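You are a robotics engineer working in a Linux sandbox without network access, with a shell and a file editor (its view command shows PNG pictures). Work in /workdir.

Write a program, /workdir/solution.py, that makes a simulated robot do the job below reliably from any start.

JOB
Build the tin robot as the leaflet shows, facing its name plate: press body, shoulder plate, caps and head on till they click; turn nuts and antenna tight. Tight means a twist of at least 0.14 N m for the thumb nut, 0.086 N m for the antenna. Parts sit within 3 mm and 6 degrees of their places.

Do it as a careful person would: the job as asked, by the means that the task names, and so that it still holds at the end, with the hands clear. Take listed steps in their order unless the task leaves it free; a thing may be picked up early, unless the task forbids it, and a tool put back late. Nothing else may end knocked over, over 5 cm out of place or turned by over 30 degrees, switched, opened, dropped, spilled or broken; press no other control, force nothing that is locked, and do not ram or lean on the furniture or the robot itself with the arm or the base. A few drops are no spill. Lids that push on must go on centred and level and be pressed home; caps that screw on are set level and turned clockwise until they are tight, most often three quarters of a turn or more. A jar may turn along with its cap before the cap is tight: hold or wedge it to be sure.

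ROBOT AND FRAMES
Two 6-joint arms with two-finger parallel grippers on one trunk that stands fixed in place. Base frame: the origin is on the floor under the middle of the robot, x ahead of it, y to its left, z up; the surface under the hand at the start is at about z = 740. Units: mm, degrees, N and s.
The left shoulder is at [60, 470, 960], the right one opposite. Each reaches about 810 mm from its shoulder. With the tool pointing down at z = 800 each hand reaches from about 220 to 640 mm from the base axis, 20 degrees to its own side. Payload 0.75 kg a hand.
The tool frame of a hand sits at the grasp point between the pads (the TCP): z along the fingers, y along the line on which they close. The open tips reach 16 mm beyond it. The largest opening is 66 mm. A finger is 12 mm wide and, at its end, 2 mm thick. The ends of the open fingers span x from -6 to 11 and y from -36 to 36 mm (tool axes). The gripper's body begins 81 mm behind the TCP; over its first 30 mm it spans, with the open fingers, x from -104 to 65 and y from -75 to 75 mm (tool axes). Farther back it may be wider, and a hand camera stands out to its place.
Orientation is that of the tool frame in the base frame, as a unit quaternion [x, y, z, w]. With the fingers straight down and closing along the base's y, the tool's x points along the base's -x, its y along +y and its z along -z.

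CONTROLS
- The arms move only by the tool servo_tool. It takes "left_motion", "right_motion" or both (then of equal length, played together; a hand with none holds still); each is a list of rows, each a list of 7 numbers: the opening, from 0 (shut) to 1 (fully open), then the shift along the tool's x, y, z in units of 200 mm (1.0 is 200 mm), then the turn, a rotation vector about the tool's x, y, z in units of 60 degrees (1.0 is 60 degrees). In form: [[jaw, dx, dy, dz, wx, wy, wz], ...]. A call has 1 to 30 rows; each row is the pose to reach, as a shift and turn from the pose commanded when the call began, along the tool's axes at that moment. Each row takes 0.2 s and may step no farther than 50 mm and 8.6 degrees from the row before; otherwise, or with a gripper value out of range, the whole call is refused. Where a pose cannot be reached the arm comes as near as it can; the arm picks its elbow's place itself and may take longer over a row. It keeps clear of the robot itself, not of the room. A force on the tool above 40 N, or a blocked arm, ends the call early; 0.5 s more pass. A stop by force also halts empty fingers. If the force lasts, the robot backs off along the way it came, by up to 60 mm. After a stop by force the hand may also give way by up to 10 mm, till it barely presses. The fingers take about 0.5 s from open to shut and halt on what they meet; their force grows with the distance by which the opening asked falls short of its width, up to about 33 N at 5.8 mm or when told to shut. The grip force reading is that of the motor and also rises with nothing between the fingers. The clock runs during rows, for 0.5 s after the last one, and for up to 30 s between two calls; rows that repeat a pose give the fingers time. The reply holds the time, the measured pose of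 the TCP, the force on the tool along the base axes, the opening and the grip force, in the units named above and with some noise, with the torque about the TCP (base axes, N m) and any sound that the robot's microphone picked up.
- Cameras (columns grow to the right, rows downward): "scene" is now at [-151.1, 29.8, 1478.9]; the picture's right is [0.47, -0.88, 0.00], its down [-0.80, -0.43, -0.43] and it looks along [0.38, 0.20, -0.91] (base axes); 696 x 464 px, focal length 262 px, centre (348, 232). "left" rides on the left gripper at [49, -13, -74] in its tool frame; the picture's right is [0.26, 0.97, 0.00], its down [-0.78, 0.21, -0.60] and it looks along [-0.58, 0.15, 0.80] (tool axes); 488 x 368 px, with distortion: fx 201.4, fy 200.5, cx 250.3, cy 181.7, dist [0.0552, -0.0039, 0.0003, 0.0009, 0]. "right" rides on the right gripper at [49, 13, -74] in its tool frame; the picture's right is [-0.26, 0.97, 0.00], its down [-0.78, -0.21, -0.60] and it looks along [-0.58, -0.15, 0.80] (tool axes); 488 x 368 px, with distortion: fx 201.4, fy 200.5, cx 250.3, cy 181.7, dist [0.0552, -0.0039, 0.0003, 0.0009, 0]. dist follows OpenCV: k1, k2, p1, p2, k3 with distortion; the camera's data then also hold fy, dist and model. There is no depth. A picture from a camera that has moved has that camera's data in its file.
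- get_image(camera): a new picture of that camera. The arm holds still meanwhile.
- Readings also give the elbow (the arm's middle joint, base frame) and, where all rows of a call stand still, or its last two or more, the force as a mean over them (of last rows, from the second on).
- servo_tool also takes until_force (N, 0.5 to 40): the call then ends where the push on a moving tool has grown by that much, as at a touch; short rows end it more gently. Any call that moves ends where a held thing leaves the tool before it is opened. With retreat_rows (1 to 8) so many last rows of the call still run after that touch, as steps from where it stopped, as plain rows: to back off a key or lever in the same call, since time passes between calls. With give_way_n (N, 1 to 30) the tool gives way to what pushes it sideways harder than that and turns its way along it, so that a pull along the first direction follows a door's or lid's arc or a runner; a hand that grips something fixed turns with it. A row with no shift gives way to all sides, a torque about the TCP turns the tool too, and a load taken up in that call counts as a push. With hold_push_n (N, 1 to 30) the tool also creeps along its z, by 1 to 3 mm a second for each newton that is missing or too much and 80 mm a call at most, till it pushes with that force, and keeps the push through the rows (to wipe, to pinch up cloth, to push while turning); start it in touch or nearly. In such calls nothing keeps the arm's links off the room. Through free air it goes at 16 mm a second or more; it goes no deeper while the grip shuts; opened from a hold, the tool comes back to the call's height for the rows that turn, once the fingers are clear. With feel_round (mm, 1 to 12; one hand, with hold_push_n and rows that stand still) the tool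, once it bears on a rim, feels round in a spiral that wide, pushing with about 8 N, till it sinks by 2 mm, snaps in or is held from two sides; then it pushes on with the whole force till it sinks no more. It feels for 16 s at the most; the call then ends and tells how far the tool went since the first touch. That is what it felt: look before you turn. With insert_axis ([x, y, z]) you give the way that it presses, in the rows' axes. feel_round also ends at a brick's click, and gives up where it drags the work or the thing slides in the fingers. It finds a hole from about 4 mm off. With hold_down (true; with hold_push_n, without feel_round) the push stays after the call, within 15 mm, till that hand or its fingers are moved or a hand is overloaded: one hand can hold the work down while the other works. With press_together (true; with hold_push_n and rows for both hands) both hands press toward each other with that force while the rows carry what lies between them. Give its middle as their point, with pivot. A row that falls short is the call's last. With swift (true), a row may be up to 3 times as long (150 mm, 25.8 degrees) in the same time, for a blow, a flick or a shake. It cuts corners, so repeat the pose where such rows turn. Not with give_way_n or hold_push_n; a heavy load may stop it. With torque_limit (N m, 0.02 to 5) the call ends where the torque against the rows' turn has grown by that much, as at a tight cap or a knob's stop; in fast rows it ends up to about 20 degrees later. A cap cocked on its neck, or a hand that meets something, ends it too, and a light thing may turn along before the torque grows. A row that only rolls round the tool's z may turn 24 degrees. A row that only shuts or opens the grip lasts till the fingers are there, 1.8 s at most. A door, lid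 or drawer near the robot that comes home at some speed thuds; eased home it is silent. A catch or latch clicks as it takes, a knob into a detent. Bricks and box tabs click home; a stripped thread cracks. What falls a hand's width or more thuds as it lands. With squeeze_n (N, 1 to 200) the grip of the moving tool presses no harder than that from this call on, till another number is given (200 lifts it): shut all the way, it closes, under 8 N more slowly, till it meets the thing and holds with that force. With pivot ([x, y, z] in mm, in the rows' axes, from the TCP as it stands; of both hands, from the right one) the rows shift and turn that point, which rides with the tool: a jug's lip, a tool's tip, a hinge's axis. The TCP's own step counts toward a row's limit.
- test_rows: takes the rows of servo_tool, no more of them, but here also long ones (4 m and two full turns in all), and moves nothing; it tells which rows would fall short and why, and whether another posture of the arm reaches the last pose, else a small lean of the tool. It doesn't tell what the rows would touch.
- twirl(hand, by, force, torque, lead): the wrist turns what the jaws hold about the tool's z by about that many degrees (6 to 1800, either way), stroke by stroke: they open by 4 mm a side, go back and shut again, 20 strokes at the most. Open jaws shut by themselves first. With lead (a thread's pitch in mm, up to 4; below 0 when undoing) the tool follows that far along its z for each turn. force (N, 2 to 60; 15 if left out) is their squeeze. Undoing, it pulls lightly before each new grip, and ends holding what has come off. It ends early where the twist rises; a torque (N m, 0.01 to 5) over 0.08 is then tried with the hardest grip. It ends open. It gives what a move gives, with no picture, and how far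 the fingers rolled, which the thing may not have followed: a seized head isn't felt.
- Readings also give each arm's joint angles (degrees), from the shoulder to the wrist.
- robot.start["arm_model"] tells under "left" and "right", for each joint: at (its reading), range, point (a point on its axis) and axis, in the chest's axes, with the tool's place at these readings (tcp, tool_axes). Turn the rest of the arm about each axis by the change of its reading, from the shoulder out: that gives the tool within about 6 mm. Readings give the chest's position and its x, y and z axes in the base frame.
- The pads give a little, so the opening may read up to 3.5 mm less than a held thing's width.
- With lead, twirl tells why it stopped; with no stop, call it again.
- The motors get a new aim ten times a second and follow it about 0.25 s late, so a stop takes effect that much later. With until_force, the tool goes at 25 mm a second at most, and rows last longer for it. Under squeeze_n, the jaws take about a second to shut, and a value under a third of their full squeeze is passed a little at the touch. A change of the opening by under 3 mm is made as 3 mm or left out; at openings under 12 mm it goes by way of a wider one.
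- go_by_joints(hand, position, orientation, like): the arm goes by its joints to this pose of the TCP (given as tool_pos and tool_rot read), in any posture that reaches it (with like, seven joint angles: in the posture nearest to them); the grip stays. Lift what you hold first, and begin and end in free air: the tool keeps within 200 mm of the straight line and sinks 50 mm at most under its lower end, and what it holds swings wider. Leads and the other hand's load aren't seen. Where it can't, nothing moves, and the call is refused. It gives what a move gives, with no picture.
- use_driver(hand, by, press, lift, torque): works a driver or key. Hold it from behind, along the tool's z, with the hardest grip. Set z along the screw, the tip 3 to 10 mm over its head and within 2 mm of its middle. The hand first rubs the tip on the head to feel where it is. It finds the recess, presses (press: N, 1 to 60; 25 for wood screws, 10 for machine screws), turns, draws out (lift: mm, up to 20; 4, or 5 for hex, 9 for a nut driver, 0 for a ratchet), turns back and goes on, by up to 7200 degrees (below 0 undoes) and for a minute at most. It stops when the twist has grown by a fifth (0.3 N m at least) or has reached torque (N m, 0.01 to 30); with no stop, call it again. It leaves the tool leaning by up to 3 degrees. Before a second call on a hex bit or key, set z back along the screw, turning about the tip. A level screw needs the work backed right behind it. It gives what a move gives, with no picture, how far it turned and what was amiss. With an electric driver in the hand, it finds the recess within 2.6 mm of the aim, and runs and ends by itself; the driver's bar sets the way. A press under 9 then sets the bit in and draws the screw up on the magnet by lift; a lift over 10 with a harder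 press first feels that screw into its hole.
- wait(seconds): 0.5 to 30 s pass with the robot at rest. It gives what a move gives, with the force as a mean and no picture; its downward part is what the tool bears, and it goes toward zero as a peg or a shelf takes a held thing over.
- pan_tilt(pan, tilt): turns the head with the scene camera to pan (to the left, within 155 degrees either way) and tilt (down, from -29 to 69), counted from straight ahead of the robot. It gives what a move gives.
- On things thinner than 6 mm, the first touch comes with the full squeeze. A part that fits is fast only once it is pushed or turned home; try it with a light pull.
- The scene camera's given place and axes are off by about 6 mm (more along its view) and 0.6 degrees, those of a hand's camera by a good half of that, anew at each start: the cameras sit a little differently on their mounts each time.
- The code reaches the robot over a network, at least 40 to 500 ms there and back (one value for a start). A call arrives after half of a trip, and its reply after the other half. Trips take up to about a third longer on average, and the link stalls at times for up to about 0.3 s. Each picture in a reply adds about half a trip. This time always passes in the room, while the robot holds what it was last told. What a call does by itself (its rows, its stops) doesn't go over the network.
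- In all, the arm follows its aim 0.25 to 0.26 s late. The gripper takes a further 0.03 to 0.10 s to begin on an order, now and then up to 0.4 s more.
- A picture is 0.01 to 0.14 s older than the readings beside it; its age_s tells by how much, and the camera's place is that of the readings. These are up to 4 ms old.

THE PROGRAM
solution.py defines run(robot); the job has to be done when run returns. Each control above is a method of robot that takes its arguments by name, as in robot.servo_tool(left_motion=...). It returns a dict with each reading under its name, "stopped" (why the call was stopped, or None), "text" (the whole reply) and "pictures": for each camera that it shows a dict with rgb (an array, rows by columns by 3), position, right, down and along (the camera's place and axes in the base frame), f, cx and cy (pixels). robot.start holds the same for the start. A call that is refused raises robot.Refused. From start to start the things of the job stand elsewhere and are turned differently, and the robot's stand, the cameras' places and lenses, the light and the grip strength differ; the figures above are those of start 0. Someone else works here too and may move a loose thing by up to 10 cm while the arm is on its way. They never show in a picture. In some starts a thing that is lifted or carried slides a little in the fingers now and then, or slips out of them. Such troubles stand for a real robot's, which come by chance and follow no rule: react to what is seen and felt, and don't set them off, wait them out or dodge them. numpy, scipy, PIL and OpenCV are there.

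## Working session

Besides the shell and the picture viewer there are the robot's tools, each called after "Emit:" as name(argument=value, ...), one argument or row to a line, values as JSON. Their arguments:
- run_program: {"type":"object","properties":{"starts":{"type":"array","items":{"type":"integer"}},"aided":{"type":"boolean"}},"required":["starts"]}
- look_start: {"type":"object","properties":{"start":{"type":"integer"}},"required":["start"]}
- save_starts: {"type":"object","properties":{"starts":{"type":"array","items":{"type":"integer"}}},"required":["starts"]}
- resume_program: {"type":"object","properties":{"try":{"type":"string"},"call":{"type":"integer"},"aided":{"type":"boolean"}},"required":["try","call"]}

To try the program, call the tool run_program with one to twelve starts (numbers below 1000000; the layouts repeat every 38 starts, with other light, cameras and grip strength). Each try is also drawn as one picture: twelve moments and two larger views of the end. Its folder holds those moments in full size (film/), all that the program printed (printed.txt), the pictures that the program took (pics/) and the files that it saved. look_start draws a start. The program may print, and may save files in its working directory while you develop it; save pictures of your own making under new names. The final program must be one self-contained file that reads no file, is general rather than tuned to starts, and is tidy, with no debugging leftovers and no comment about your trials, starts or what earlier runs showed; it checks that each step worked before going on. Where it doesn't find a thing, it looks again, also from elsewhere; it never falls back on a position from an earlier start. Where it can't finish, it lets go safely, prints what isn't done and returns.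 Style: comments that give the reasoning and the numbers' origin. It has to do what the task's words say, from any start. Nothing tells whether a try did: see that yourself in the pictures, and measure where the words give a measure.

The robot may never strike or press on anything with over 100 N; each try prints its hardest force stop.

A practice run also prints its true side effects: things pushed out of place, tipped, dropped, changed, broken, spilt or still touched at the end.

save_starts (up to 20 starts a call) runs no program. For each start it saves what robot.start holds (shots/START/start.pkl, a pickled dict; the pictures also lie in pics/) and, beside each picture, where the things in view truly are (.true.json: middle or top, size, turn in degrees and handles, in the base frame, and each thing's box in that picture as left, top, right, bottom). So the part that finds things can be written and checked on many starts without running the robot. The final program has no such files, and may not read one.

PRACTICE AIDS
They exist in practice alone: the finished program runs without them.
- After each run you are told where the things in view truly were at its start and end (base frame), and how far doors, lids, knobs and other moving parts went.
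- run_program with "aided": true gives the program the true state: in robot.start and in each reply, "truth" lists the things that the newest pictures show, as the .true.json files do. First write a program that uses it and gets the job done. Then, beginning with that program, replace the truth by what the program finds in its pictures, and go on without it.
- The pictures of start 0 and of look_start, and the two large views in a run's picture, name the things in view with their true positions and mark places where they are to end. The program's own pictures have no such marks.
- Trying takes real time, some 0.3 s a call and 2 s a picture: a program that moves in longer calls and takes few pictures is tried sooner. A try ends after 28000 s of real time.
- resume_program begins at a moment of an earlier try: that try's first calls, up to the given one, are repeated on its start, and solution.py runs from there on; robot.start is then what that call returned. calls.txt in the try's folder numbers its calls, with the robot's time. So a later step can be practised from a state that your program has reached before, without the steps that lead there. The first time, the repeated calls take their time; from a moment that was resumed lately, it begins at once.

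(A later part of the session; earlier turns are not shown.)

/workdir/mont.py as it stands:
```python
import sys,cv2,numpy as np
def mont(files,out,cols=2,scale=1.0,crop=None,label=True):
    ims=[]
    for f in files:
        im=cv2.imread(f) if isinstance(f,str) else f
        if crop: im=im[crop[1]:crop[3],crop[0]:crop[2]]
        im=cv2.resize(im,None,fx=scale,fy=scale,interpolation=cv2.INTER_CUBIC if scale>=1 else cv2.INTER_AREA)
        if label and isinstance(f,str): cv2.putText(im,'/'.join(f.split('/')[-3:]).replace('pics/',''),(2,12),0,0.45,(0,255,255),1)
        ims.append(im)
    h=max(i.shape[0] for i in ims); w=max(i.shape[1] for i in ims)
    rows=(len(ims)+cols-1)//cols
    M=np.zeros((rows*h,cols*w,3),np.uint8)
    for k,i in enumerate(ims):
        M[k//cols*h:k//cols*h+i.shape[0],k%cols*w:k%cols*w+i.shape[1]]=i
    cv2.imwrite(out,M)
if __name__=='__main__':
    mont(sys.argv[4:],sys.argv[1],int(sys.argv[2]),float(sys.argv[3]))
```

```bash
cd /workdir; cat src/i_build.py
```

```text
# ---------------------------------------------------------------------------
# Building: the left hand puts each part on while the right hand's camera watches from the side.
# ---------------------------------------------------------------------------

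class Step:
    """One part's place in its host's frame. It goes in along `way`; `gates` are the distances
    from its place at which a hole has to meet a pin."""

    def __init__(self, kind, host, seat, gates, finish=None, stop=0.0, torque=0.0, way=-Z):
        self.kind, self.host, self.seat, self.gates = kind, host, shift(*seat), gates
        self.finish, self.stop, self.way, self.torque = finish, stop, way, torque
        self.part = None


# The leaflet's order. The places follow from the parts' sizes: each rests on the one before.
STEPS = (
    [('foot', 'stand', (s * 22, -5.6, 15.5), (84.5, 73, 8.5)) for s in BOTH]
    + [('leg', 'stand', (s * 22, 6, 31.5), (68.5, 57)) for s in BOTH]
    + [('hip', 'stand', (0, 6, 77.5), (22.5, 11))]
    + [('nut', 'stand', (s * 22, 6, 88.5), (11.5,), 'screw', 6.2, 0.14) for s in BOTH]
    + [('body', 'hip', (0, 0, 5), (6.5,), 'press', 1),
       ('motor', 'body', (0, 3.8, 29), (43, 16.4)),
       ('key', 'body', (58, 3.8, 47.3), (36.7, 14.7), None, 0, 0, -X),
       ('panel', 'body', (0, -21.6, 30), (42, 35), None, 19),
       ('shoulder', 'body', (0, 0, 65.8), (6.2,), 'press')]
    + [('arm', 'shoulder', (s * 51, 0, 11.8), (23.6, 15.8)) for s in BOTH]
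    + [('cap', 'shoulder', (s * 51, 0, 27.6), (7.8,), 'press') for s in BOTH]
    + [('ring', 'shoulder', (0, 0, 11.8), (21, 9.3)),
       ('head', 'shoulder', (0, 0, 21.8), (11,), 'press'),
       ('crown', 'head', (0, 0, 37), (17.8,)),
       ('antenna', 'head', (0, 0, 47), (7.8,), 'screw', 4, 0.086)])


class Builder(Handler):
    HOVER = 7.0

    def built(self, kind):
        return next(part for part in self.parts if part.kind == kind and part.built)

    def loose(self):
        return [part for part in self.parts if part.host is None and not part.built and part.kind != 'rack']

    def corridor(self, start, end):
        """The room that the stand sweeps, turning as it may, with 10 mm to spare; and the hand's room at its end."""
        sweep = Shape(rod(186, 0, 100, BLACK))
        return [(shift(*point, TABLE_Z), sweep) for point in np.linspace(start, end, 2 + int(np.linalg.norm(end - start) / 40))]

    def within(self, part, shapes):
        balls = moved(part.T, part.shape.balls)
        return any(shape.gaps(apply(inv(T), balls[:, :3]), balls[:, 3]).min() < 0 for T, shape in shapes)

    def choose_site(self):
        """Where to build. Twirling needs an upright hand, which reaches 560 mm at the antenna's height."""
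        here = self.built('stand').T[:2, 3]
        grid = np.stack(np.meshgrid(np.arange(280, 600, 10.0), np.arange(-50, 350, 10.0)), -1).reshape(-1, 2)
        grid = np.r_[[here], grid]
        left, right = (np.linalg.norm(grid - arm.linkage.shoulder[:2], axis=1) for arm in self.arms)
        length = np.linalg.norm(grid - here, axis=1)
        costs = (0.02 * np.maximum(left - 460, 0) + 0.02 * np.maximum(right - 780, 0) + 0.003 * length + (length > 0)
                 + 100 * ((left > 515) | (left < 340) | (right > 860)))
        # The right hand passes its parts over at the table's front edge, midway between the arms: that has to stay free.
        front = -self.table[np.argmin(self.table[:, 0]), 2] / self.table[:, 0].min()
        costs += 0.06 * np.maximum(220 - np.linalg.norm(grid - [max(front + 60, 300), 0], axis=1), 0)
        costs += 100 * ((grid @ self.table[:, :2].T + self.table[:, 2]).max(1) > -90) * (length > 0)
        way = here + np.linspace(0, 1, 12)[:, None, None] * (grid - here)
        for part in self.parts:
            if part.host is None and not part.built:
                gaps = cdist(way.reshape(-1, 2), apply(part.T, part.shape.balls[:, :3])[:, :2]).min(1).reshape(12, -1)
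                costs += (20 if part.kind == 'rack' else 1) * (gaps.min(0) < 100) * (length > 0)
                costs += (2 if part.kind == 'rack' else 0.3) * ramp(gaps[-1], 170, 100)
        for T, shape in self.fixtures:
            P = apply(inv(T), np.c_[grid, np.full(len(grid), TABLE_Z + 10)])
            costs += 0.2 * (30 - shape.gaps(P, np.full(len(P), 150.0)))
        return grid[np.argmin(costs)]

    def drag_stand(self, site):
        """The stand outweighs the hand's payload, so it is slid by the foot of its leading rod."""
        arm, stand = self.left, self.built('stand')
        way = np.r_[site - stand.T[:2, 3], 0]
        ahead = max(GRIPS['stand'], key=lambda grip: stand.T[:3, :3] @ grip.centre @ way)

        others = self.obstacles([stand])
        holds = list(islice(self.holds(arm, stand, stand.T, others, [
            g for g in grasps('stand') if g.grip is ahead and abs(g.tilt) >= 20]), 40))
        for share in (1, 0.7, 0.4):
            for _, grasp in sorted(holds, key=lambda hold: hold[0] - 0.8 * min(abs(hold[1].tilt), 30)):
                if all(self.room(arm, stand, shift(*(way * share * t)) @ stand.T, grasp, others) for t in (1, 0.5)):
                    note('drag', share, grasp.spin, grasp.tilt)
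                    if self.close_on(arm, stand, grasp):
                        start = arm.T
                        arm.glide(shift(*(way * share)) @ start, step=10)
                        self.lay(stand, shift(*((arm.T - start)[:3, 3] * [1, 1, 0])) @ stand.T, 8, 15)
                        arm.grip(grasp.grip.gape)
                        arm.glide(arm.T @ shift(0, 0, -self.BACK), raised(arm.T @ shift(0, 0, -self.BACK), 45))
                        self.sight(arm, stand, 24)
                    return
        raise Trouble('the left hand can not get at the stand')

    def survey_stand(self):
        """Views of the stand from several sides place it, and teach both arms their true poses near it."""
        stand = self.built('stand')
        for arm in self.arms:
            facing = heading(stand.centre - arm.linkage.shoulder)
            views = [(0, 10, 260), (-70, 0, 210), (70, 0, 210), (0, 0, 170)] if arm is self.left else [(0, 35, 260), (-45, 45, 230), (45, 45, 230)]
            for yaw, pitch, distance in views:
                q = arm.posture(self.aimed(arm, stand.centre, downward(stand.centre, facing + yaw, pitch), distance))
                if q is not None and self.gaps(arm, arm.balls(q), self.obstacles(), ()).min() > 15:
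                    self.travel(arm, q, Arm.FULL)
                    self.sight(arm, stand, 24)
            self.park(arm)

    def prepare_site(self):
        stand = self.built('stand')
        for _ in range(4):
            site = self.choose_site()
            note('site', site, stand.T[:2, 3])
            if np.linalg.norm(site - stand.T[:2, 3]) < 25:
                break
            corridor = self.corridor(stand.T[:2, 3], site)
            for part in self.loose():
                if self.within(part, corridor):
                    self.fetch(part, [g for g in grasps(part.kind) if g.grip.final and not g.tilt], corridor)
            self.drag_stand(site)
        self.survey_stand()

    def goal(self, step, distance=0.0, spin=0.0):
        """The pose that the step's part is to have, this far before its place."""
        return self.built(step.host).T @ shift(*(-step.way * distance)) @ step.seat @ turn(Z, spin)

    def stroke(self, step, H, grip, spin):
        """How good it is to put the part on with the tool at H in its frame; None if it can't be done."""
        arm, way = self.left, []
        for distance in (step.gates[0] + 20, step.gates[0], (step.gates[0] + step.stop) / 2, step.stop):
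            way.append(arm.posture(self.goal(step, distance, spin) @ H, way[-1] if way else None, 3.0))
            if way[-1] is None:
                return None
        balls = np.concatenate([arm.balls(q, grip.width + 6) for q in way])
        gap = self.gaps(arm, balls, self.obstacles([step.part]), ()).min()
        if gap < -1:
            return None
        # The other camera sees most when it looks between the fingers; a twirl needs the wrist's roll both ways.
        side = (self.goal(step, 0, spin) @ H)[:3, 0] @ unit((self.goal(step)[:3, 3] - self.right.linkage.shoulder) * [1, 1, 0])
        return 2 * min(gap, 8) + 8 * abs(side) - abs(way[0][5]) / (6 if step.finish == 'screw' else 20), way[0]

    def best_spin(self, step, H, grip):
        options = [(self.stroke(step, H, grip, spin), spin) for spin in range(0, 360, REPEAT.get(step.kind, 360))]
        return max(((found[0], spin) for found, spin in options if found), default=(0, None))[1]

    def final_grasps(self, step):
        @cache
        def serves(grip, spin, tilt):
            return self.best_spin(step, Grasp(grip, spin, tilt).H, grip) is not None

        steepest = 30 if step.kind in RACKED else 0
        return [g for g in grasps(step.kind) if g.grip.final and abs(g.tilt) <= steepest
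                and serves(g.grip, g.spin % REPEAT.get(step.kind, 360), g.tilt)]

    def tool_at(self, step, distance, offset=np.zeros(6)):
        """The tool's pose that holds the part this far before its place, off by a small step in the host's axes."""
        goal = self.goal(step, distance)
        return goal @ from_step(offset) @ turn(Z, step.spin) @ inv(step.part.T) @ self.left.T

    def whereabouts(self, step):
        """How far the part is before its place, and its step from the line that it should go along."""
        error = to_step(inv(self.goal(step)) @ step.part.T @ turn(Z, -step.spin))
        distance = -error[:3] @ step.way
        error[:3] += distance * step.way
        return distance, error

    def push(self, step):
        return -self.left.force @ self.goal(step)[:3, :3] @ step.way

    def neighbours(self, step):
        """What is measured along with the step's part: its host first."""
        host = self.built(step.host)
        return [host] + [part for part in self.parts if part.built and part is not host and part is not step.part
                         and np.linalg.norm(part.centre - self.goal(step)[:3, 3]) < part.shape.radius + 45]

    def line_up(self, step, viewers, distance):
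        """Holds the part still, this far before its place, and measures it and the host with both cameras."""
        arm = self.left
        for _ in range(3):
            self.gauge(viewers, step.part, self.neighbours(step))
            now, error = self.whereabouts(step)
            note('  lined up', now, error, np.sqrt(np.diag(self.belief.doubt([Back(link) for link in self.built(step.host).chain[::-1]] + step.part.chain))))
            if np.linalg.norm(error[:3]) < 2.5 and np.linalg.norm(error[3:]) < 2 and abs(now - distance) < 4:
                return
            arm.land(self.tool_at(step, distance + 8), self.tool_at(step, distance), 2)

    def enter(self, step, gate, viewers):
        """Pecks till the hole has met its pin. A peck that is blocked stays at the gate and presses with some 9 N."""
        arm = self.left
        across = np.array([axis for axis in np.eye(3) if not axis @ step.way])
        for k in range(30):
            # The pecks spread over a sunflower pattern, to 1.6 mm and as many degrees.
            radius = 0.3 * math.sqrt(max(k - 2, 0))
            aim = np.r_[radius * np.array([math.cos(2.4 * k), math.sin(2.4 * k)]) @ across, step.way * radius * math.sin(1.7 * k)]
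            offset = aim + self.lead
            arm.land(self.tool_at(step, gate + 5, offset), self.tool_at(step, gate - 4.2, offset), 1.6, free=False)
            distance, error = self.whereabouts(step)
            note('  peck', k, 'depth %.1f push %.1f' % (gate - distance, self.push(step)), error, aim[:3], self.lead[:3])
            if distance < gate - 2.3:
                return
            self.lead[:3] -= 0.5 * np.clip(error[:3] - aim[:3], -1.5, 1.5)
            if k % 5 == 4:
                arm.glide(self.tool_at(step, gate + 4, self.lead), step=4)
                self.gauge(viewers, step.part, self.neighbours(step))
        raise Trouble('the %s does not go in' % step.kind)

    def slide(self, step, distance):
        arm = self.left
        arm.glide(self.tool_at(step, distance, self.lead), step=4)
        note('  slid', distance, *self.whereabouts(step), self.push(step))

    def present(self, part):
        """The hand that holds a flat part sees it edge on, so the other camera is shown its face."""
        arm, spot = self.left, self.built('stand').T[:3, 3] + 215 * Z
        facing = heading(spot - self.right.linkage.shoulder)
        postures = [arm.posture(downward(spot, facing + yaw)) for yaw in (-75, -105, 75, 105)]
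        self.travel(arm, min((q for q in postures if q is not None), key=lambda q: abs(q[5])))
        if self.watch(self.right, part.centre, [part]):
            self.belief.loosen(part.guess, [1, 0, 2, 0, 3, 0])
            self.gauge(self.arms, part)

    def approach(self, step):
        """Brings the held part before its first gate, and the right camera beside it."""
        arm, part = self.left, step.part
        if part.kind in RACKED:
            self.present(part)
        H = inv(part.T) @ arm.T
        step.spin = self.best_spin(step, H, arm.grasp.grip)
        if step.spin is None:
            raise Trouble('the %s can not go on as it is held' % part.kind)
        gate = step.gates[0]
        self.travel(arm, self.stroke(step, H, arm.grasp.grip, step.spin)[1])
        self.gauge([arm], part, self.neighbours(step))
        arm.land(self.tool_at(step, gate + 16), self.tool_at(step, gate + self.HOVER), 2)
        postures = [arm.posture(self.tool_at(step, d), None, 0.5) for d in (gate / 2, step.stop, gate + 25)]
        point = apply(self.goal(step, 0.7 * gate), part.shape.centre * [1, 1, 0])
        watched = self.watch(self.right, point, [part, self.built(step.host)], [q for q in postures if q is not None])
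        return [arm] + [self.right] * watched

    def put_on(self, step):
        arm, part = self.left, step.part
        viewers = self.approach(step)
        self.line_up(step, viewers, step.gates[0] + self.HOVER)
        self.lead = np.zeros(6)
        for gate in step.gates:
            if self.whereabouts(step)[0] > gate + 8:
                self.slide(step, gate + 4)
            self.enter(step, gate, viewers)
        self.slide(step, step.stop - 1.5)
        return viewers

    def leave(self, step, viewers):
        arm, part = self.left, step.part
        self.put(part, self.built(step.host), step.seat, [0.7, 0.7, 1.5, 0.7, 0.7, 1.5])
        part.built, step.spin = True, 0
        self.let_go(arm, arm.grasp.grip.width + 10, max(step.gates[0] - 20, 0) + 35)
        self.belief.loosen(self.built('stand').guess, [0.5, 0.5, 0, 0, 0, 0.4])
        found = self.look(viewers, [part] + self.neighbours(step))
        note('placed', part.kind, found[part], *self.whereabouts(step))

    def screw(self, step):
        """Runs the part down its thread in strokes of the wrist, then tightens it by the torque that is read."""
        arm, part, stand = self.left, step.part, self.built('stand')
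        gape, sense = arm.grasp.grip.width + 14, arm.linkage.sign
        self.put(part, self.built(step.host), shift(0, 0, step.stop) @ step.seat, [0.3, 0.3, 1, 0.3, 0.3, 1])
        part.built, step.spin = True, 0
        arm.grip(gape)
        self.park(self.right)
        for _ in range(16):
            if not arm.sure:
                arm.regain_aim()
            arm.roll(-165 - sense * arm.aim[5], 23.5)
            # A stroke may rock the stand along by some millimetres, so it is measured anew.
            self.belief.loosen(stand.guess, [2, 2, 0, 0, 0, 1.5])
            self.belief.loosen(part.guess, [0, 0, 1, 0, 0, 0])
            self.look([arm], self.neighbours(step) + [part], reaches=(8, 4, 2), search=16)
            # With the fingertips 6 mm over the seat, the pads hold the part all the way down its thread.
            axis = self.goal(step)
            ahead = unit(np.cross(arm.T[:3, 1], -axis[:3, 2]))
            T = pose(apply(axis, [0, 0, 6 + 16.2]), np.c_[ahead, np.cross(ahead, axis[:3, 2]), -axis[:3, 2]])
            arm.land(raised(T, 6), T, 2, free=False)
            arm.lean = np.zeros(6)
            # This squeeze slips at about 1.6 times the torque that is asked for, which spares the thread.
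            arm.play([arm.command(arm.posture(T, None, 0.5), arm.lean)] * 3, 0, squeeze_n=round(2700 * step.torque / arm.grasp.grip.width))
            stopped = arm.roll(300, 16, torque_limit=0.08)
            note('  stroke', self.whereabouts(step)[0], arm.T[:3, 3] - T[:3, 3], arm.opening, arm.q[5], arm.twist, stopped)
            if stopped and self.tighten(step):
                self.let_go(arm, gape, 40)
                return
            arm.grip(gape)
        raise Trouble('the %s does not get tight' % step.kind)

    def tighten(self, step):
        """The wrist's own friction reads as up to 0.08 N m, and the reading scatters by 0.03 N m."""
        arm, twists = self.left, []
        arm.grip(0, squeeze_n=200)
        while len(twists) < 9 and abs(arm.aim[5]) < 170:
            arm.roll(3, 1.5)
            twists.append(arm.twist)
            note('  twist', arm.twist, arm.q[5], arm.aim[5])
            if len(twists) > 1 and np.mean(twists[-2:]) > step.torque + 0.12:
                return True
        return False

    def press(self, step, viewers):
        arm = self.left
        way = self.goal(step)[:3, :3] @ step.way
        for force in (10, 16, 22, 28):
            rest = arm.command(arm.posture(self.tool_at(step, 0, self.lead), None, 0.5), arm.lean)
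            arm.play([rest + arm.bend(way * force)] * 2)
            note('  press', force, *self.whereabouts(step), arm.force)
        arm.play([rest])
        self.gauge(viewers, step.part, self.neighbours(step)); note(*self.whereabouts(step))
        self.leave(step, viewers)
```

```bash
cd /workdir; cat dev.py xp.py solution.py; cat t.py
```

```text
import glob as _g, pickle, sys, os, time, json
for _f in sorted(_g.glob('/workdir/src/*.py')): exec(compile(open(_f).read(),_f,'exec'))
from mont import mont
np.set_printoptions(linewidth=200,suppress=True,precision=2)
def overlay(sightings,scale=3,crop=True,pad=12,size=None,flip=True):
    pic=sightings[0].picture
    im=cv2.resize(np.clip(pic.rgb[:,:,::-1],0,255).astype(np.uint8),None,fx=scale,fy=scale,interpolation=cv2.INTER_CUBIC)
    act=lay_out(sightings,2.0); pts=[]
    for s in act:
        s.find_edges(3); s.pull(.9)
        for uv,sh in zip(s.uv,s.shares):
            p=(uv+.5)*scale-.5; pts.append(p)
            cv2.circle(im,(int(p[0]*16),int(p[1]*16)),12,(0,255,0) if sh>.4 else (255,0,255),-1,cv2.LINE_AA,4)
    if crop and pts:
        pts=np.array(pts); lo=pts.min(0); hi=pts.max(0); c=(lo+hi)/2; h=int(max(hi-lo)/2+pad*scale)
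        im=cv2.getRectSubPix(im,(2*h,2*h),(round(c[0])-.5,round(c[1])-.5))
    if size: im=cv2.resize(im,(size,int(size*im.shape[0]/im.shape[1])),interpolation=cv2.INTER_AREA if im.shape[1]>size else cv2.INTER_CUBIC)
    return cv2.rotate(im,cv2.ROTATE_180) if flip else im
NAME={'robot stand':'stand','robot foot':'foot','robot leg':'leg','hip plate':'hip','spring motor':'motor','chest panel':'panel','winding key':'key','robot arm':'arm','neck ring':'ring','crown disc':'crown','thumb nut':'nut','robot body':'body','shoulder plate':'shoulder','robot head':'head','shoulder cap':'cap','antenna':'antenna'}
def truth_pose(t):
    n=NAME[t['name']]; T=shift(*t['centre'])@turn(Z,t['yaw'])@turn(X,t['tilt'])@shift(*-SHAPES[n].centre)
    if n not in('panel','key') and t['foot_top_z'][0]<742:
        T[2,3]+=740-(apply(T,SHAPES[n].vertices)[:,2].min() if t['tilt']>45 else T[2,3])
    return n,T
# helpers for experiments
import dev
from dev import *
import pickle as _p
class G: n=0; t0=time.time(); quiet=False
def note(*a):
    if not G.quiet: open('out.txt','a').write('%d '%G.n+' '.join('%.2f'%x if isinstance(x,float) else str(x) for x in a)+'\n')
def note_joints(arm):
    if G.quiet: return
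    import re
    T,ax,pt=arm.linkage.frames(arm.q); M=np.array(eval(re.search(arm.side+r'_ft_torque: (\[.*?\])',arm.text).group(1)))
    tau=np.cross(ax,T[:3,3]-pt)@arm.force/1000+ax@M
    open('joints.txt','a').write(' '.join('%.3f'%x for x in np.r_[G.n,arm.side=='left',arm.sure,arm.q,arm.aim,arm.lean,tau])+'\n')
def note_fit(sc,viewers,views,parts,found,seen,jump):
    if G.quiet: return
    note('    fit',''.join(v.side[0] for v in viewers),' '.join('%s %.2f/%d'%(p.kind,found[p],seen[p]) for p in parts),'jump %.1f'%jump)
    for v,S in zip(viewers,views): cv2.imwrite('ov_%04d%s.jpg'%(G.n,v.side[0]),overlay(S,2,False))
dev.note,dev.note_joints,dev.note_fit=note,note_joints,note_fit
class Rec:
    "wraps the robot: counts calls and logs"
    def __init__(s,robot,n0=0): s.r=robot; s.start=robot.start; s.Refused=robot.Refused; G.n=n0; s.truth=robot.start.get('truth'); s.log=open('log.txt','a'); s.last=robot.start
    def __getattr__(s,k):
        f=getattr(s.r,k)
        def call(**kw):
            t0=time.time()
            try: r=f(**kw)
            except s.Refused as e:
                note('REFUSED',k,e); raise
            G.n+=1; s.last=r
            if r.get('truth'): s.truth=r['truth']
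            t=r['text']; s.log.write('#%d %s %s real %.1f\n%s\n'%(G.n,k,{a:(b if 'motion' not in a else len(b)) for a,b in kw.items()},time.time()-t0,t if k!='get_image' else '')); s.log.flush()
            extra=[l for l in t.split('\n') if l and k!='get_image' and not l.startswith(('time_s','left_','right_','chest','head pan','left joints allow','right joints allow'))]
            if extra: note('  >>',k,' | '.join(extra)[:400])
            return r
        return call
class _P(_p.Pickler):
    def persistent_id(s,o):
        if isinstance(o,Rec): return 'robot'
        if isinstance(o,Shape):
            for k,v in SHAPES.items():
                if o is v: return 'shape:'+k
        if isinstance(o,Grip):
            for k,v in GRIPS.items():
                if o in v: return 'grip:%s:%d'%(k,v.index(o))
class _U(_p.Unpickler):
    def persistent_load(s,i): return s.robot if i=='robot' else SHAPES[i[6:]] if i[0]=='s' else GRIPS[i.split(':')[1]][int(i.split(':')[2])]
def save(obj,tag=''):
    _P(open('ck_%d.pkl'%G.n,'wb')).dump((G.n,obj)); note('CHECKPOINT',tag,'real %.0f'%(time.time()-G.t0))
def load(path,robot=None):
    u=_U(open('/workdir/runs/'+path,'rb')); u.robot=robot; G.n,obj=u.load()
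    new=[Step(*s) for s in STEPS]
    for a,b in zip(obj.steps,new):
        a.__dict__.update({k:v for k,v in b.__dict__.items() if k not in('part','spin')})
    return obj
LEAFLET=Shape(Solid([(0,rect(230,430)+[115,0]),(265,rect(4,430)+[154,0])],CREAM))
def stub(sc,things,extra=()):
    for n,T in [truth_pose(t) for t in things if t['name'] in NAME]+list(extra):
        if n not in('key','panel'): sc.lay(Part(n),T)
def hull(pts): return ConvexHull(np.array(pts,float)).equations
class Aided(Builder):
    def seek(s,arm,part):
        c=[truth_pose(t)[1] for t in s.robot.truth if NAME.get(t['name'])==part.kind]
        note('SEEK',part.kind,len(c))
        if c and part.host is None: s.lay(part,min(c,key=lambda T:np.linalg.norm(T[:3,3]-part.T[:3,3])))
        s.fit([arm],[part],(12,8,4,2),30)
def setup4(robot):
    sc=Aided(robot); R=lambda k,up,x,y,yaw:(k,shift(x,y)@turn(Z,yaw)@resting(SHAPES[k],np.array(up,float)))
    things=json.load(open('/workdir/shots/4/pics/000_scene.true.json'))['things']
    stub(sc,things,[R('shoulder',Z,328.4,-37.9,65),R('head',Y,364+3,-385-7,-30),R('cap',Z,534,-101,0),R('cap',Z,640,-215,0),R('antenna',Y,594,-110,66),R('rack',Z,635.3,361.8,-84)])
    rack=sc.parts[-1]
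    for n,T in [truth_pose(t) for t in things]:
        if n in('key','panel'): sc.put(Part(n),rack,inv(rack.T)@T,[1,.5,.5,2,1,1])
    sc.parts[0].built=True
    sc.fixtures=[(shift(712,156,740),LEAFLET)]; sc.table=hull([(270,-620),(270,790),(980,790),(980,-620)])
    sc.steps=[Step(*s) for s in STEPS]
    return sc
def nearest(sc,step):
    step.part=min((p for p in sc.parts if p.kind==step.kind and not p.built),key=lambda p:np.linalg.norm(p.centre-sc.left.linkage.shoulder))
def do(sc,k):
    step=sc.steps[k]; nearest(sc,step); sc.fetch(step.part,sc.final_grasps(step)); save(sc,'held %d %s'%(k,step.kind))
    v=sc.put_on(step); save(sc,'in %d'%k)
    if step.finish=='screw': sc.screw(step)
    elif step.finish=='press': sc.press(step,v)
    else: sc.leave(step,v)
    save(sc,'done %d %s'%(k,step.kind))
def why(sc,arm,part,g,P=None,obs=None):
    P=part.T if P is None else P; T=sc.tool_for(P,g); q=arm.posture(T)
    if q is None: return 'ik'
    way=[q]+[arm.posture(U,q,2.0) for U in (T@shift(0,0,-20),T@shift(0,0,-sc.BACK),raised(T,30))]
    if any(p is None for p in way): return 'ik2'
    b=np.concatenate([arm.balls(p,g.grip.gape) for p in way[:3]])
    o=['low %.1f self %.1f'%(b[:,2].min()-740,part.shape.gaps(apply(inv(P),b[:,:3]),b[:,3]).min())]
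    for p in sc.parts:
        d=p.shape.gaps(apply(inv(p.T),b[:,:3]),b[:,3]).min()
        if d<6 and p is not part: o.append('%s %.1f'%(p.kind,d))
    o.append('fix %.1f'%min(s.gaps(apply(inv(U),b[:,:3]),b[:,3]).min() for U,s in sc.fixtures)); o.append('tab %.1f'%(b[:,2]-b[:,3]-740)[b[:,3]>=5].min())
    return ' '.join(o)
def why_seat(sc,step,g):
    arm=sc.left; out=[]
    for spin in range(0,360,max(REPEAT.get(step.kind,360),90)):
        way=[arm.posture(sc.goal(step,d,spin)@g.H,None,3.) for d in (step.gates[0]+20,step.gates[0],step.gates[0]/2,0)]
        if any(q is None for q in way): out.append('ik'); continue
        b=np.concatenate([arm.balls(q,g.grip.width+6) for q in way])
        out.append(str([(p.kind,round(float(d),1)) for p in sc.parts if p is not step.part for d in [p.shape.gaps(apply(inv(p.T),b[:,:3]),b[:,3]).min()] if d<4]))
    return out
def dry(sc,verbose=True):
    fin=lambda g:g.grip.final and not g.tilt; moves=0; fails=[]; t0=time.time()
    site=sc.choose_site(); st=sc.built('stand'); cor=sc.corridor(st.T[:2,3],site)
    if np.linalg.norm(site-st.T[:2,3])>=25:
        for p in sc.loose():
            if sc.within(p,cor):
                try: a,g,P=sc.next_move(p,[g for g in grasps(p.kind) if fin(g)],cor); sc.lay(p,P); moves+=1
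                except Trouble as e: fails.append('clear '+p.kind)
        sc.lay(st,shift(*(site-st.T[:2,3]))@st.T)
    clear=moves
    for step in sc.steps:
        nearest(sc,step); t=time.time(); f=sc.final_grasps(step); p=step.part
        try:
            for n in range(5):
                a,g,P=sc.next_move(p,f)
                if verbose: print(step.kind,a.side,g.grip.centre,g.spin,g.tilt,p.centre,P is not None and P[:3,3],'%.1f'%(time.time()-t))
                if P is None: break
                sc.lay(p,P); moves+=1
            else: fails.append('loop '+p.kind)
        except Trouble as e:
            fails.append(p.kind)
            if verbose:
                print(e,p.centre,time.time()-t)
                for g in grasps(p.kind):
                    if (g.tilt==0 or p.T[2,2]<.5 and abs(g.tilt) in (40,50)) and g.spin%180==0 and verbose>1: print('    ',g.grip.centre,g.spin,g.tilt,[why(sc,a,p,g) for a in sc.arms],why_seat(sc,step,g) if g.tilt==0 else '')
        sc.put(p,sc.built(step.host),step.seat,np.ones(6)); p.built=True
    return site,clear,moves,fails,round(time.time()-t0)
def tr(robot,name,sc=None):
    robot.get_image(camera='right'); 
    note('TRUTH',[(t['centre'],t['yaw'],t['tilt'],t['foot_top_z']) for t in robot.truth if name in t['name']])
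import sys; sys.path.insert(0,'/workdir')
from xp import *
def run(robot):
    robot=Rec(robot); sc=load('031_start4/ck_429.pkl',robot); L,R=sc.arms
    do(sc,10); tr(robot,'panel')
    do(sc,11); tr(robot,'shoulder')
    do(sc,12); tr(robot,'arm')
from xp import *
class Fake:
    start=pickle.load(open('shots/4/start.pkl','rb')); Refused=KeyError
dev.note=note=print; G.quiet=True
print(dry(setup4(Fake)))
```

```bash
cd /workdir; cat runs/032_start4/out.txt | head -120; ls runs/032_start4 | head -80; ls v | head -100
```

```text
429 move panel left [ 0.  0. 30.] 0 0 [630.28 400.22 760.98] False
431     fit l panel 0.83/52 rack 0.84/145 jump 3.1
432   grasp miss [ 0.41 -0.59 -0.25 -0.25 -0.01  0.06] [1.7 0.7 1.5] [-0.02 -0.16  0.22  0.13 -0.25 -0.04]
435     fit l panel 0.80/45 jump 0.7
435   in hand [-0.07 -0.15  1.29 -0.23  0.03  0.18] 2.90
435 CHECKPOINT held 10 panel real 64
439     fit lr panel 0.58/122 jump 0.6
439     fit lr panel 0.48/134 jump 2.0
439     fit lr panel 0.57/119 jump 2.0
439     fit lr panel 0.58/122 jump 2.0
439     fit lr panel 0.48/145 jump 2.5
439     fit lr panel 0.57/120 jump 1.1
439     fit lr panel 0.45/135 jump 1.9
439     fit lr panel 0.46/130 jump 1.8
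439     fit lr panel 0.41/131 jump 2.9
439     fit lr panel 0.41/143 jump 3.0
439     fit lr panel 0.42/123 jump 1.2
439     fit lr panel 0.48/141 jump 2.6
439     fit lr panel 0.44/134 jump 2.1
439     fit lr panel 0.50/121 jump 2.3
439     fit lr panel 0.46/146 jump 2.8
439     fit lr panel 0.50/124 jump 1.6
439   in hand [-0.07 -0.24  2.07 -0.37 -0.09  0.14] 2.90
441     fit l panel 0.83/47 body 0.77/103 stand 0.86/83 leg 0.00/0 leg 0.00/0 hip 0.13/1 motor 0.77/48 nut 0.00/0 nut 0.00/0 key 0.00/0 jump 0.8
441   in hand [-0.23 -0.33  1.95 -0.45 -0.05  0.09] 2.90
445     fit lr panel 0.63/109 body 0.74/208 stand 0.86/104 leg 0.70/21 leg 0.68/20 hip 0.81/82 motor 0.76/47 nut 0.00/0 nut 0.00/0 key 0.63/11 jump 5.5
445   in hand [ 0.42 -0.06 -2.47 -0.75  0.2  -0.35] 2.90
445   lined up 43.27 [-0.36  1.82  0.   -0.23  0.43 -0.75] [0.28 0.25 0.38 0.44 0.46 0.41]
448     fit lr panel 0.54/122 body 0.75/224 stand 0.86/103 leg 0.73/21 leg 0.68/20 hip 0.80/82 motor 0.78/45 nut 0.00/0 nut 0.00/0 key 0.65/11 jump 1.5
448     fit lr panel 0.57/121 body 0.75/205 stand 0.86/103 leg 0.73/21 leg 0.68/20 hip 0.80/82 motor 0.78/45 nut 0.00/0 nut 0.00/0 key 0.65/11 jump 2.2
448     fit lr panel 0.58/122 body 0.75/205 stand 0.86/103 leg 0.73/21 leg 0.68/20 hip 0.80/82 motor 0.78/45 nut 0.00/0 nut 0.00/0 key 0.65/11 jump 3.4
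448     fit lr panel 0.57/121 body 0.75/205 stand 0.86/103 leg 0.73/21 leg 0.68/20 hip 0.80/82 motor 0.78/45 nut 0.00/0 nut 0.00/0 key 0.65/11 jump 2.9
448     fit lr panel 0.57/121 body 0.75/205 stand 0.86/104 leg 0.73/21 leg 0.67/20 hip 0.80/82 motor 0.78/45 nut 0.00/0 nut 0.00/0 key 0.65/11 jump 2.5
448     fit lr panel 0.58/112 body 0.75/223 stand 0.86/103 leg 0.73/21 leg 0.68/20 hip 0.80/83 motor 0.78/45 nut 0.00/0 nut 0.00/0 key 0.65/11 jump 2.2
448     fit lr panel 0.46/110 body 0.75/217 stand 0.86/103 leg 0.73/21 leg 0.68/20 hip 0.80/82 motor 0.78/45 nut 0.00/0 nut 0.00/0 key 0.65/11 jump 2.6
448     fit lr panel 0.46/115 body 0.75/217 stand 0.86/103 leg 0.73/21 leg 0.68/20 hip 0.80/82 motor 0.78/45 nut 0.00/0 nut 0.00/0 key 0.65/11 jump 2.3
448     fit lr panel 0.46/108 body 0.75/217 stand 0.86/103 leg 0.73/21 leg 0.68/20 hip 0.80/82 motor 0.78/45 nut 0.00/0 nut 0.00/0 key 0.65/11 jump 3.2
448     fit lr panel 0.45/102 body 0.75/206 stand 0.86/103 leg 0.73/21 leg 0.68/20 hip 0.80/82 motor 0.78/45 nut 0.00/0 nut 0.00/0 key 0.65/11 jump 3.2
448     fit lr panel 0.49/104 body 0.75/223 stand 0.86/103 leg 0.73/21 leg 0.68/20 hip 0.80/82 motor 0.78/45 nut 0.00/0 nut 0.00/0 key 0.65/11 jump 1.8
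448     fit lr panel 0.40/113 body 0.75/213 stand 0.86/103 leg 0.73/21 leg 0.68/20 hip 0.80/82 motor 0.78/46 nut 0.00/0 nut 0.00/0 key 0.65/11 jump 2.2
448     fit lr panel 0.39/121 body 0.75/215 stand 0.86/103 leg 0.73/21 leg 0.68/20 hip 0.80/82 motor 0.78/46 nut 0.00/0 nut 0.00/0 key 0.65/11 jump 2.6
448     fit lr panel 0.43/120 body 0.75/219 stand 0.86/103 leg 0.73/21 leg 0.68/20 hip 0.80/83 motor 0.76/47 nut 0.00/0 nut 0.00/0 key 0.65/11 jump 1.9
448     fit lr panel 0.38/106 body 0.75/206 stand 0.86/103 leg 0.73/21 leg 0.68/20 hip 0.80/82 motor 0.78/45 nut 0.00/0 nut 0.00/0 key 0.65/11 jump 3.0
448     fit lr panel 0.46/122 body 0.75/223 stand 0.86/103 leg 0.73/21 leg 0.68/20 hip 0.79/82 motor 0.77/46 nut 0.00/0 nut 0.00/0 key 0.65/11 jump 2.0
448   in hand [ 0.35 -0.03 -2.66 -0.86  0.5  -0.41] 2.90
448   lined up 48.14 [-1.39  0.8   0.    0.18  0.32 -0.21] [0.28 0.24 0.36 0.43 0.48 0.39]
449   peck 0 depth 3.6 push 2.2 [ 0.01 -0.58  0.   -0.03 -0.04  0.08] [0. 0. 0.] [0. 0. 0.]
450   peck 0 depth -1.5 push 12.9 [ 0.16 -2.01  0.   -0.33 -0.06  0.07] [0. 0. 0.] [0. 0. 0.]
451   peck 1 depth 3.4 push 2.4 [-0.79  0.31  0.    0.06 -0.27  0.07] [0. 0. 0.] [-0.08  0.75  0.  ]
452   slid 17.50 24.99 [ 1.87 -1.14  0.   -0.26  0.2  -0.12] 14.00
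452 CHECKPOINT in 10 real 126
456     fit lr panel 0.48/38 body 0.70/231 stand 0.86/97 leg 0.72/22 leg 0.62/21 hip 0.83/80 motor 0.75/57 nut 0.00/0 nut 0.00/0 key 0.70/24 jump 1.9
456 placed panel 0.48 0.65 [ 0.24  0.37  0.   -0.12 -0.03  1.95]
456 CHECKPOINT done 10 panel real 136
457 TRUTH [([381.0, 172.0, 892.0], 78.0, 34, [861.0, 922.0])]
457 move shoulder left [ 0.  0. 26.] 0 0 [328.4 -37.9 757.7] False
458   >> servo_tool left hand out of reach, approached as far as the arm can: row 12 (row 12: the arm would meet the other arm; short by 17.0 mm and 6.0 degrees)
calls.txt
ck_435.pkl
ck_452.pkl
ck_456.pkl
film
film.png
joints.txt
log.txt
out.txt
ov_0431l.jpg
ov_0435l.jpg
ov_0439l.jpg
ov_0439r.jpg
ov_0441l.jpg
ov_0445l.jpg
ov_0445r.jpg
ov_0448l.jpg
ov_0448r.jpg
ov_0456l.jpg
ov_0456r.jpg
pics
printed.txt
solution.py
a.png
b.png
body365.pkl
```

View /workdir/shots/4/pics/000_scene.png

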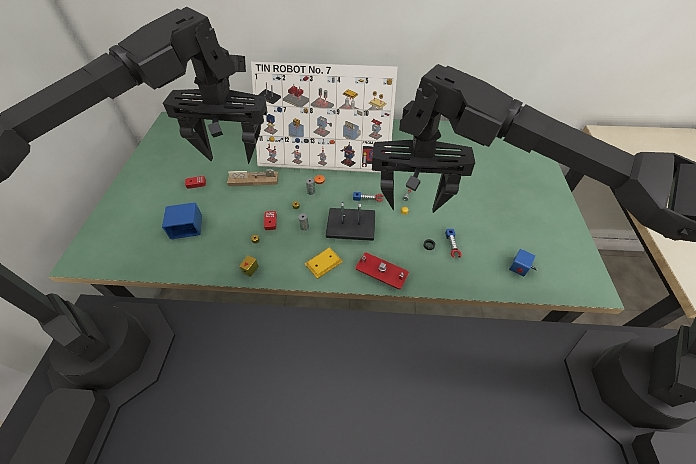

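```bash
cd /workdir; ls runs/032_start4/pics; cat show.py; python show.py v/a.png 2 600 runs/032_start4/ov_0448r.jpg runs/032_start4/ov_0448l.jpg runs/032_start4/ov_0439r.jpg runs/032_start4/ov_0435l.jpg
```

```text
495_right.json
495_right.png
497_left.json
497_left.png
502_left.json
502_left.png
505_left.json
505_left.png
506_right.json
506_right.png
508_left.json
508_left.png
511_left.json
511_left.png
512_right.json
512_right.png
514_left.json
514_left.png
515_right.json
515_right.png
522_left.json
522_left.png
523_right.json
523_right.png
524_right.json
524_right.png
import sys,cv2,numpy as np
# usage: show.py out cols scale files... (crop with file:x0,y0,x1,y1)
out,cols,h=sys.argv[1],int(sys.argv[2]),int(sys.argv[3]); ims=[]
for f in sys.argv[4:]:
    f,*c=f.split(':'); im=cv2.imread(f)
    if 'pics/' in f and 'scene' not in f: im=cv2.rotate(im,cv2.ROTATE_180)
    if c: x0,y0,x1,y1=map(int,c[0].split(',')); im=im[y0:y1,x0:x1]
    im=cv2.resize(im,(int(im.shape[1]*h/im.shape[0]),h),interpolation=cv2.INTER_CUBIC if h>im.shape[0] else cv2.INTER_AREA); cv2.putText(im,f.split('/')[-1],(4,14),0,.45,(0,255,255),1); ims.append(im)
w=max(i.shape[1] for i in ims); ims=[np.pad(i,((0,0),(0,w-i.shape[1]),(0,0))) for i in ims]
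while len(ims)%cols: ims.append(ims[0]*0)
cv2.imwrite(out,np.vstack([np.hstack(ims[i:i+cols]) for i in range(0,len(ims),cols)]))
```

View /workdir/v/a.png

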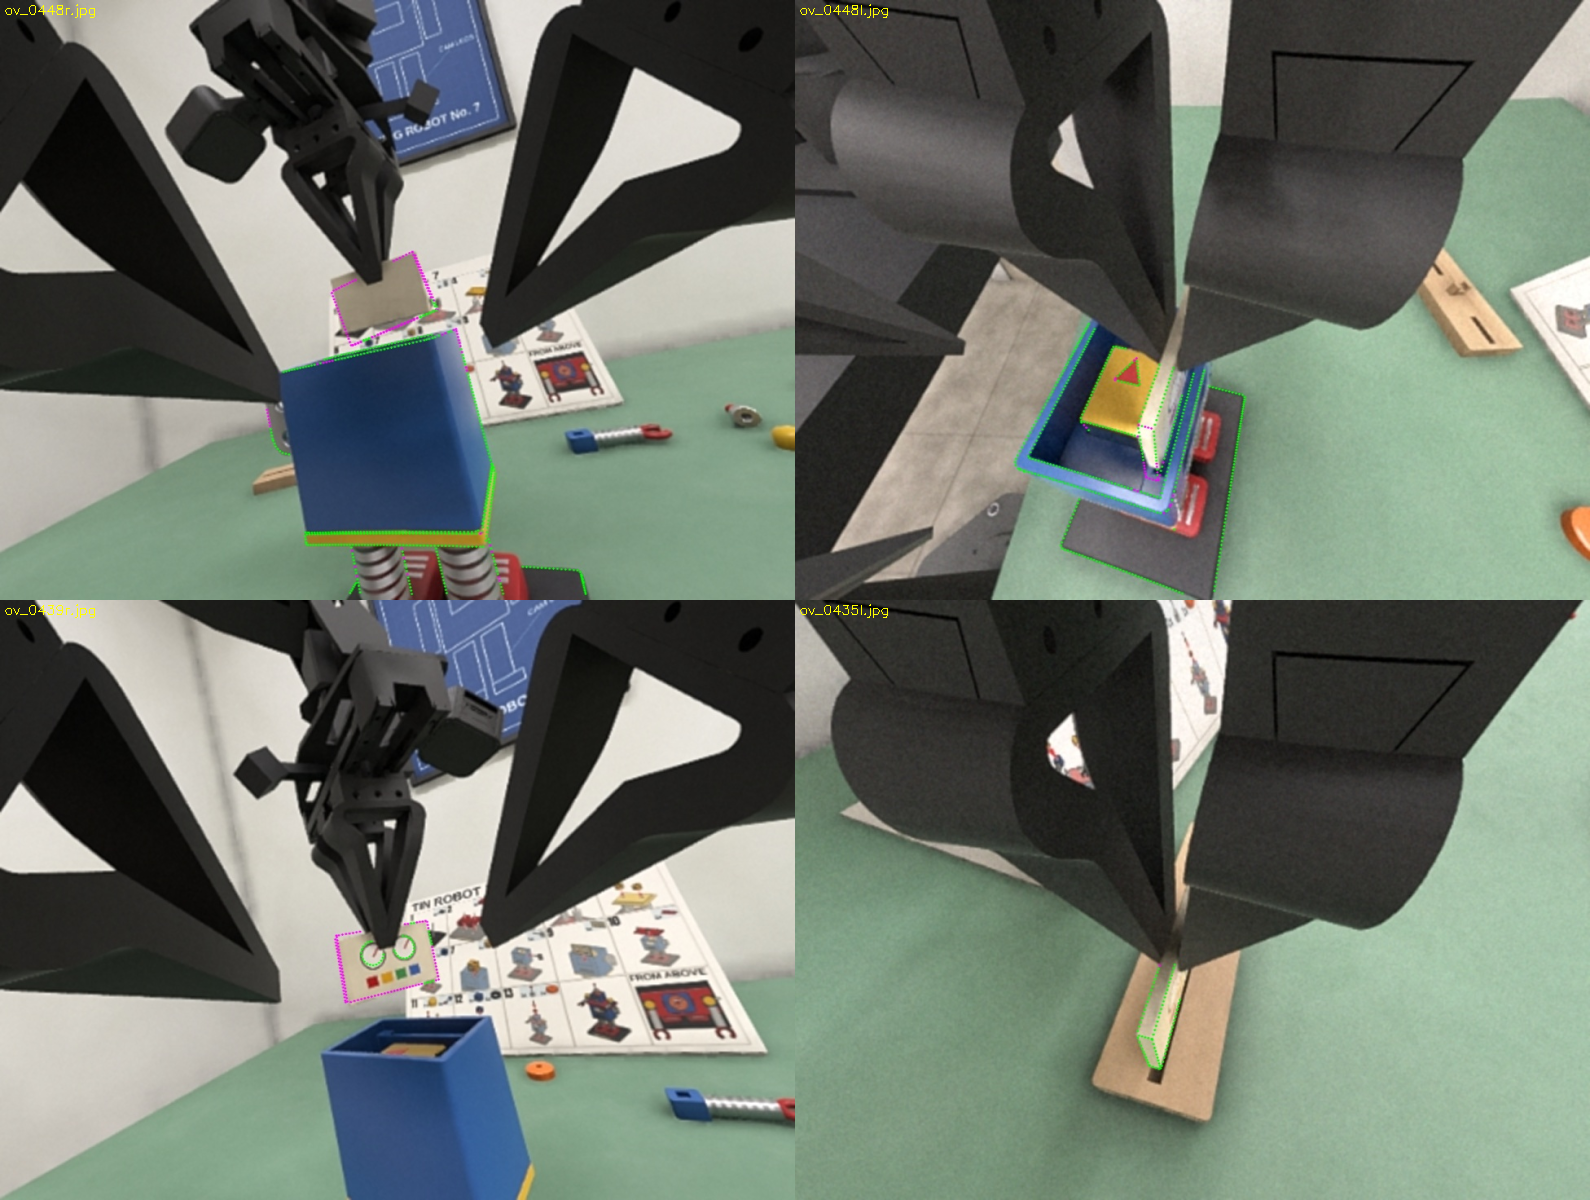

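```bash
cd /workdir; ls runs/031_start4/pics runs/030_start4/pics | tr '\n' ' '; python show.py v/a.png 2 700 runs/032_start4/pics/514_left.png:120,180,300,360 runs/032_start4/pics/508_left.png:120,180,300,360 runs/032_start4/pics/522_left.png:130,160,330,360 runs/032_start4/pics/506_right.png:170,190,330,350
```

```text
runs/030_start4/pics: 400_left.json 400_left.png 404_left.json 404_left.png 406_left.json 406_left.png 411_left.json 411_left.png 415_left.json 415_left.png 418_left.json 418_left.png 422_left.json 422_left.png 423_right.json 423_right.png 431_left.json 431_left.png 432_right.json 432_right.png 435_left.json 435_left.png 436_right.json 436_right.png 437_right.json 437_right.png 439_left.json 439_left.png 444_left.json 444_left.png 446_left.json 446_left.png 449_left.json 449_left.png 450_right.json 450_right.png 459_left.json 459_left.png 460_right.json 460_right.png 461_right.json 461_right.png 463_left.json 463_left.png 467_left.json 467_left.png  runs/031_start4/pics: 468_left.json 468_left.png 471_left.json 471_left.png 474_left.json 474_left.png 475_right.json 475_right.png 480_right.json 480_right.png 482_right.json 482_right.png 484_right.json 484_right.png 486_right.json 486_right.png 487_left.json 487_left.png 488_right.json 488_right.png 491_left.json 491_left.png 492_right.json 492_right.png 493_right.json 493_right.png 494_right.json 494_right.png 496_left.json 496_left.png 501_left.json 501_left.png 503_left.json 503_left.png 508_left.json 508_left.png 512_left.json 512_left.png 514_left.json 514_left.png 519_left.json 519_left.png 524_left.json 524_left.png 526_left.json 526_left.png 531_left.json 531_left.png 535_left.json 535_left.png 537_left.json 537_left.png 
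```

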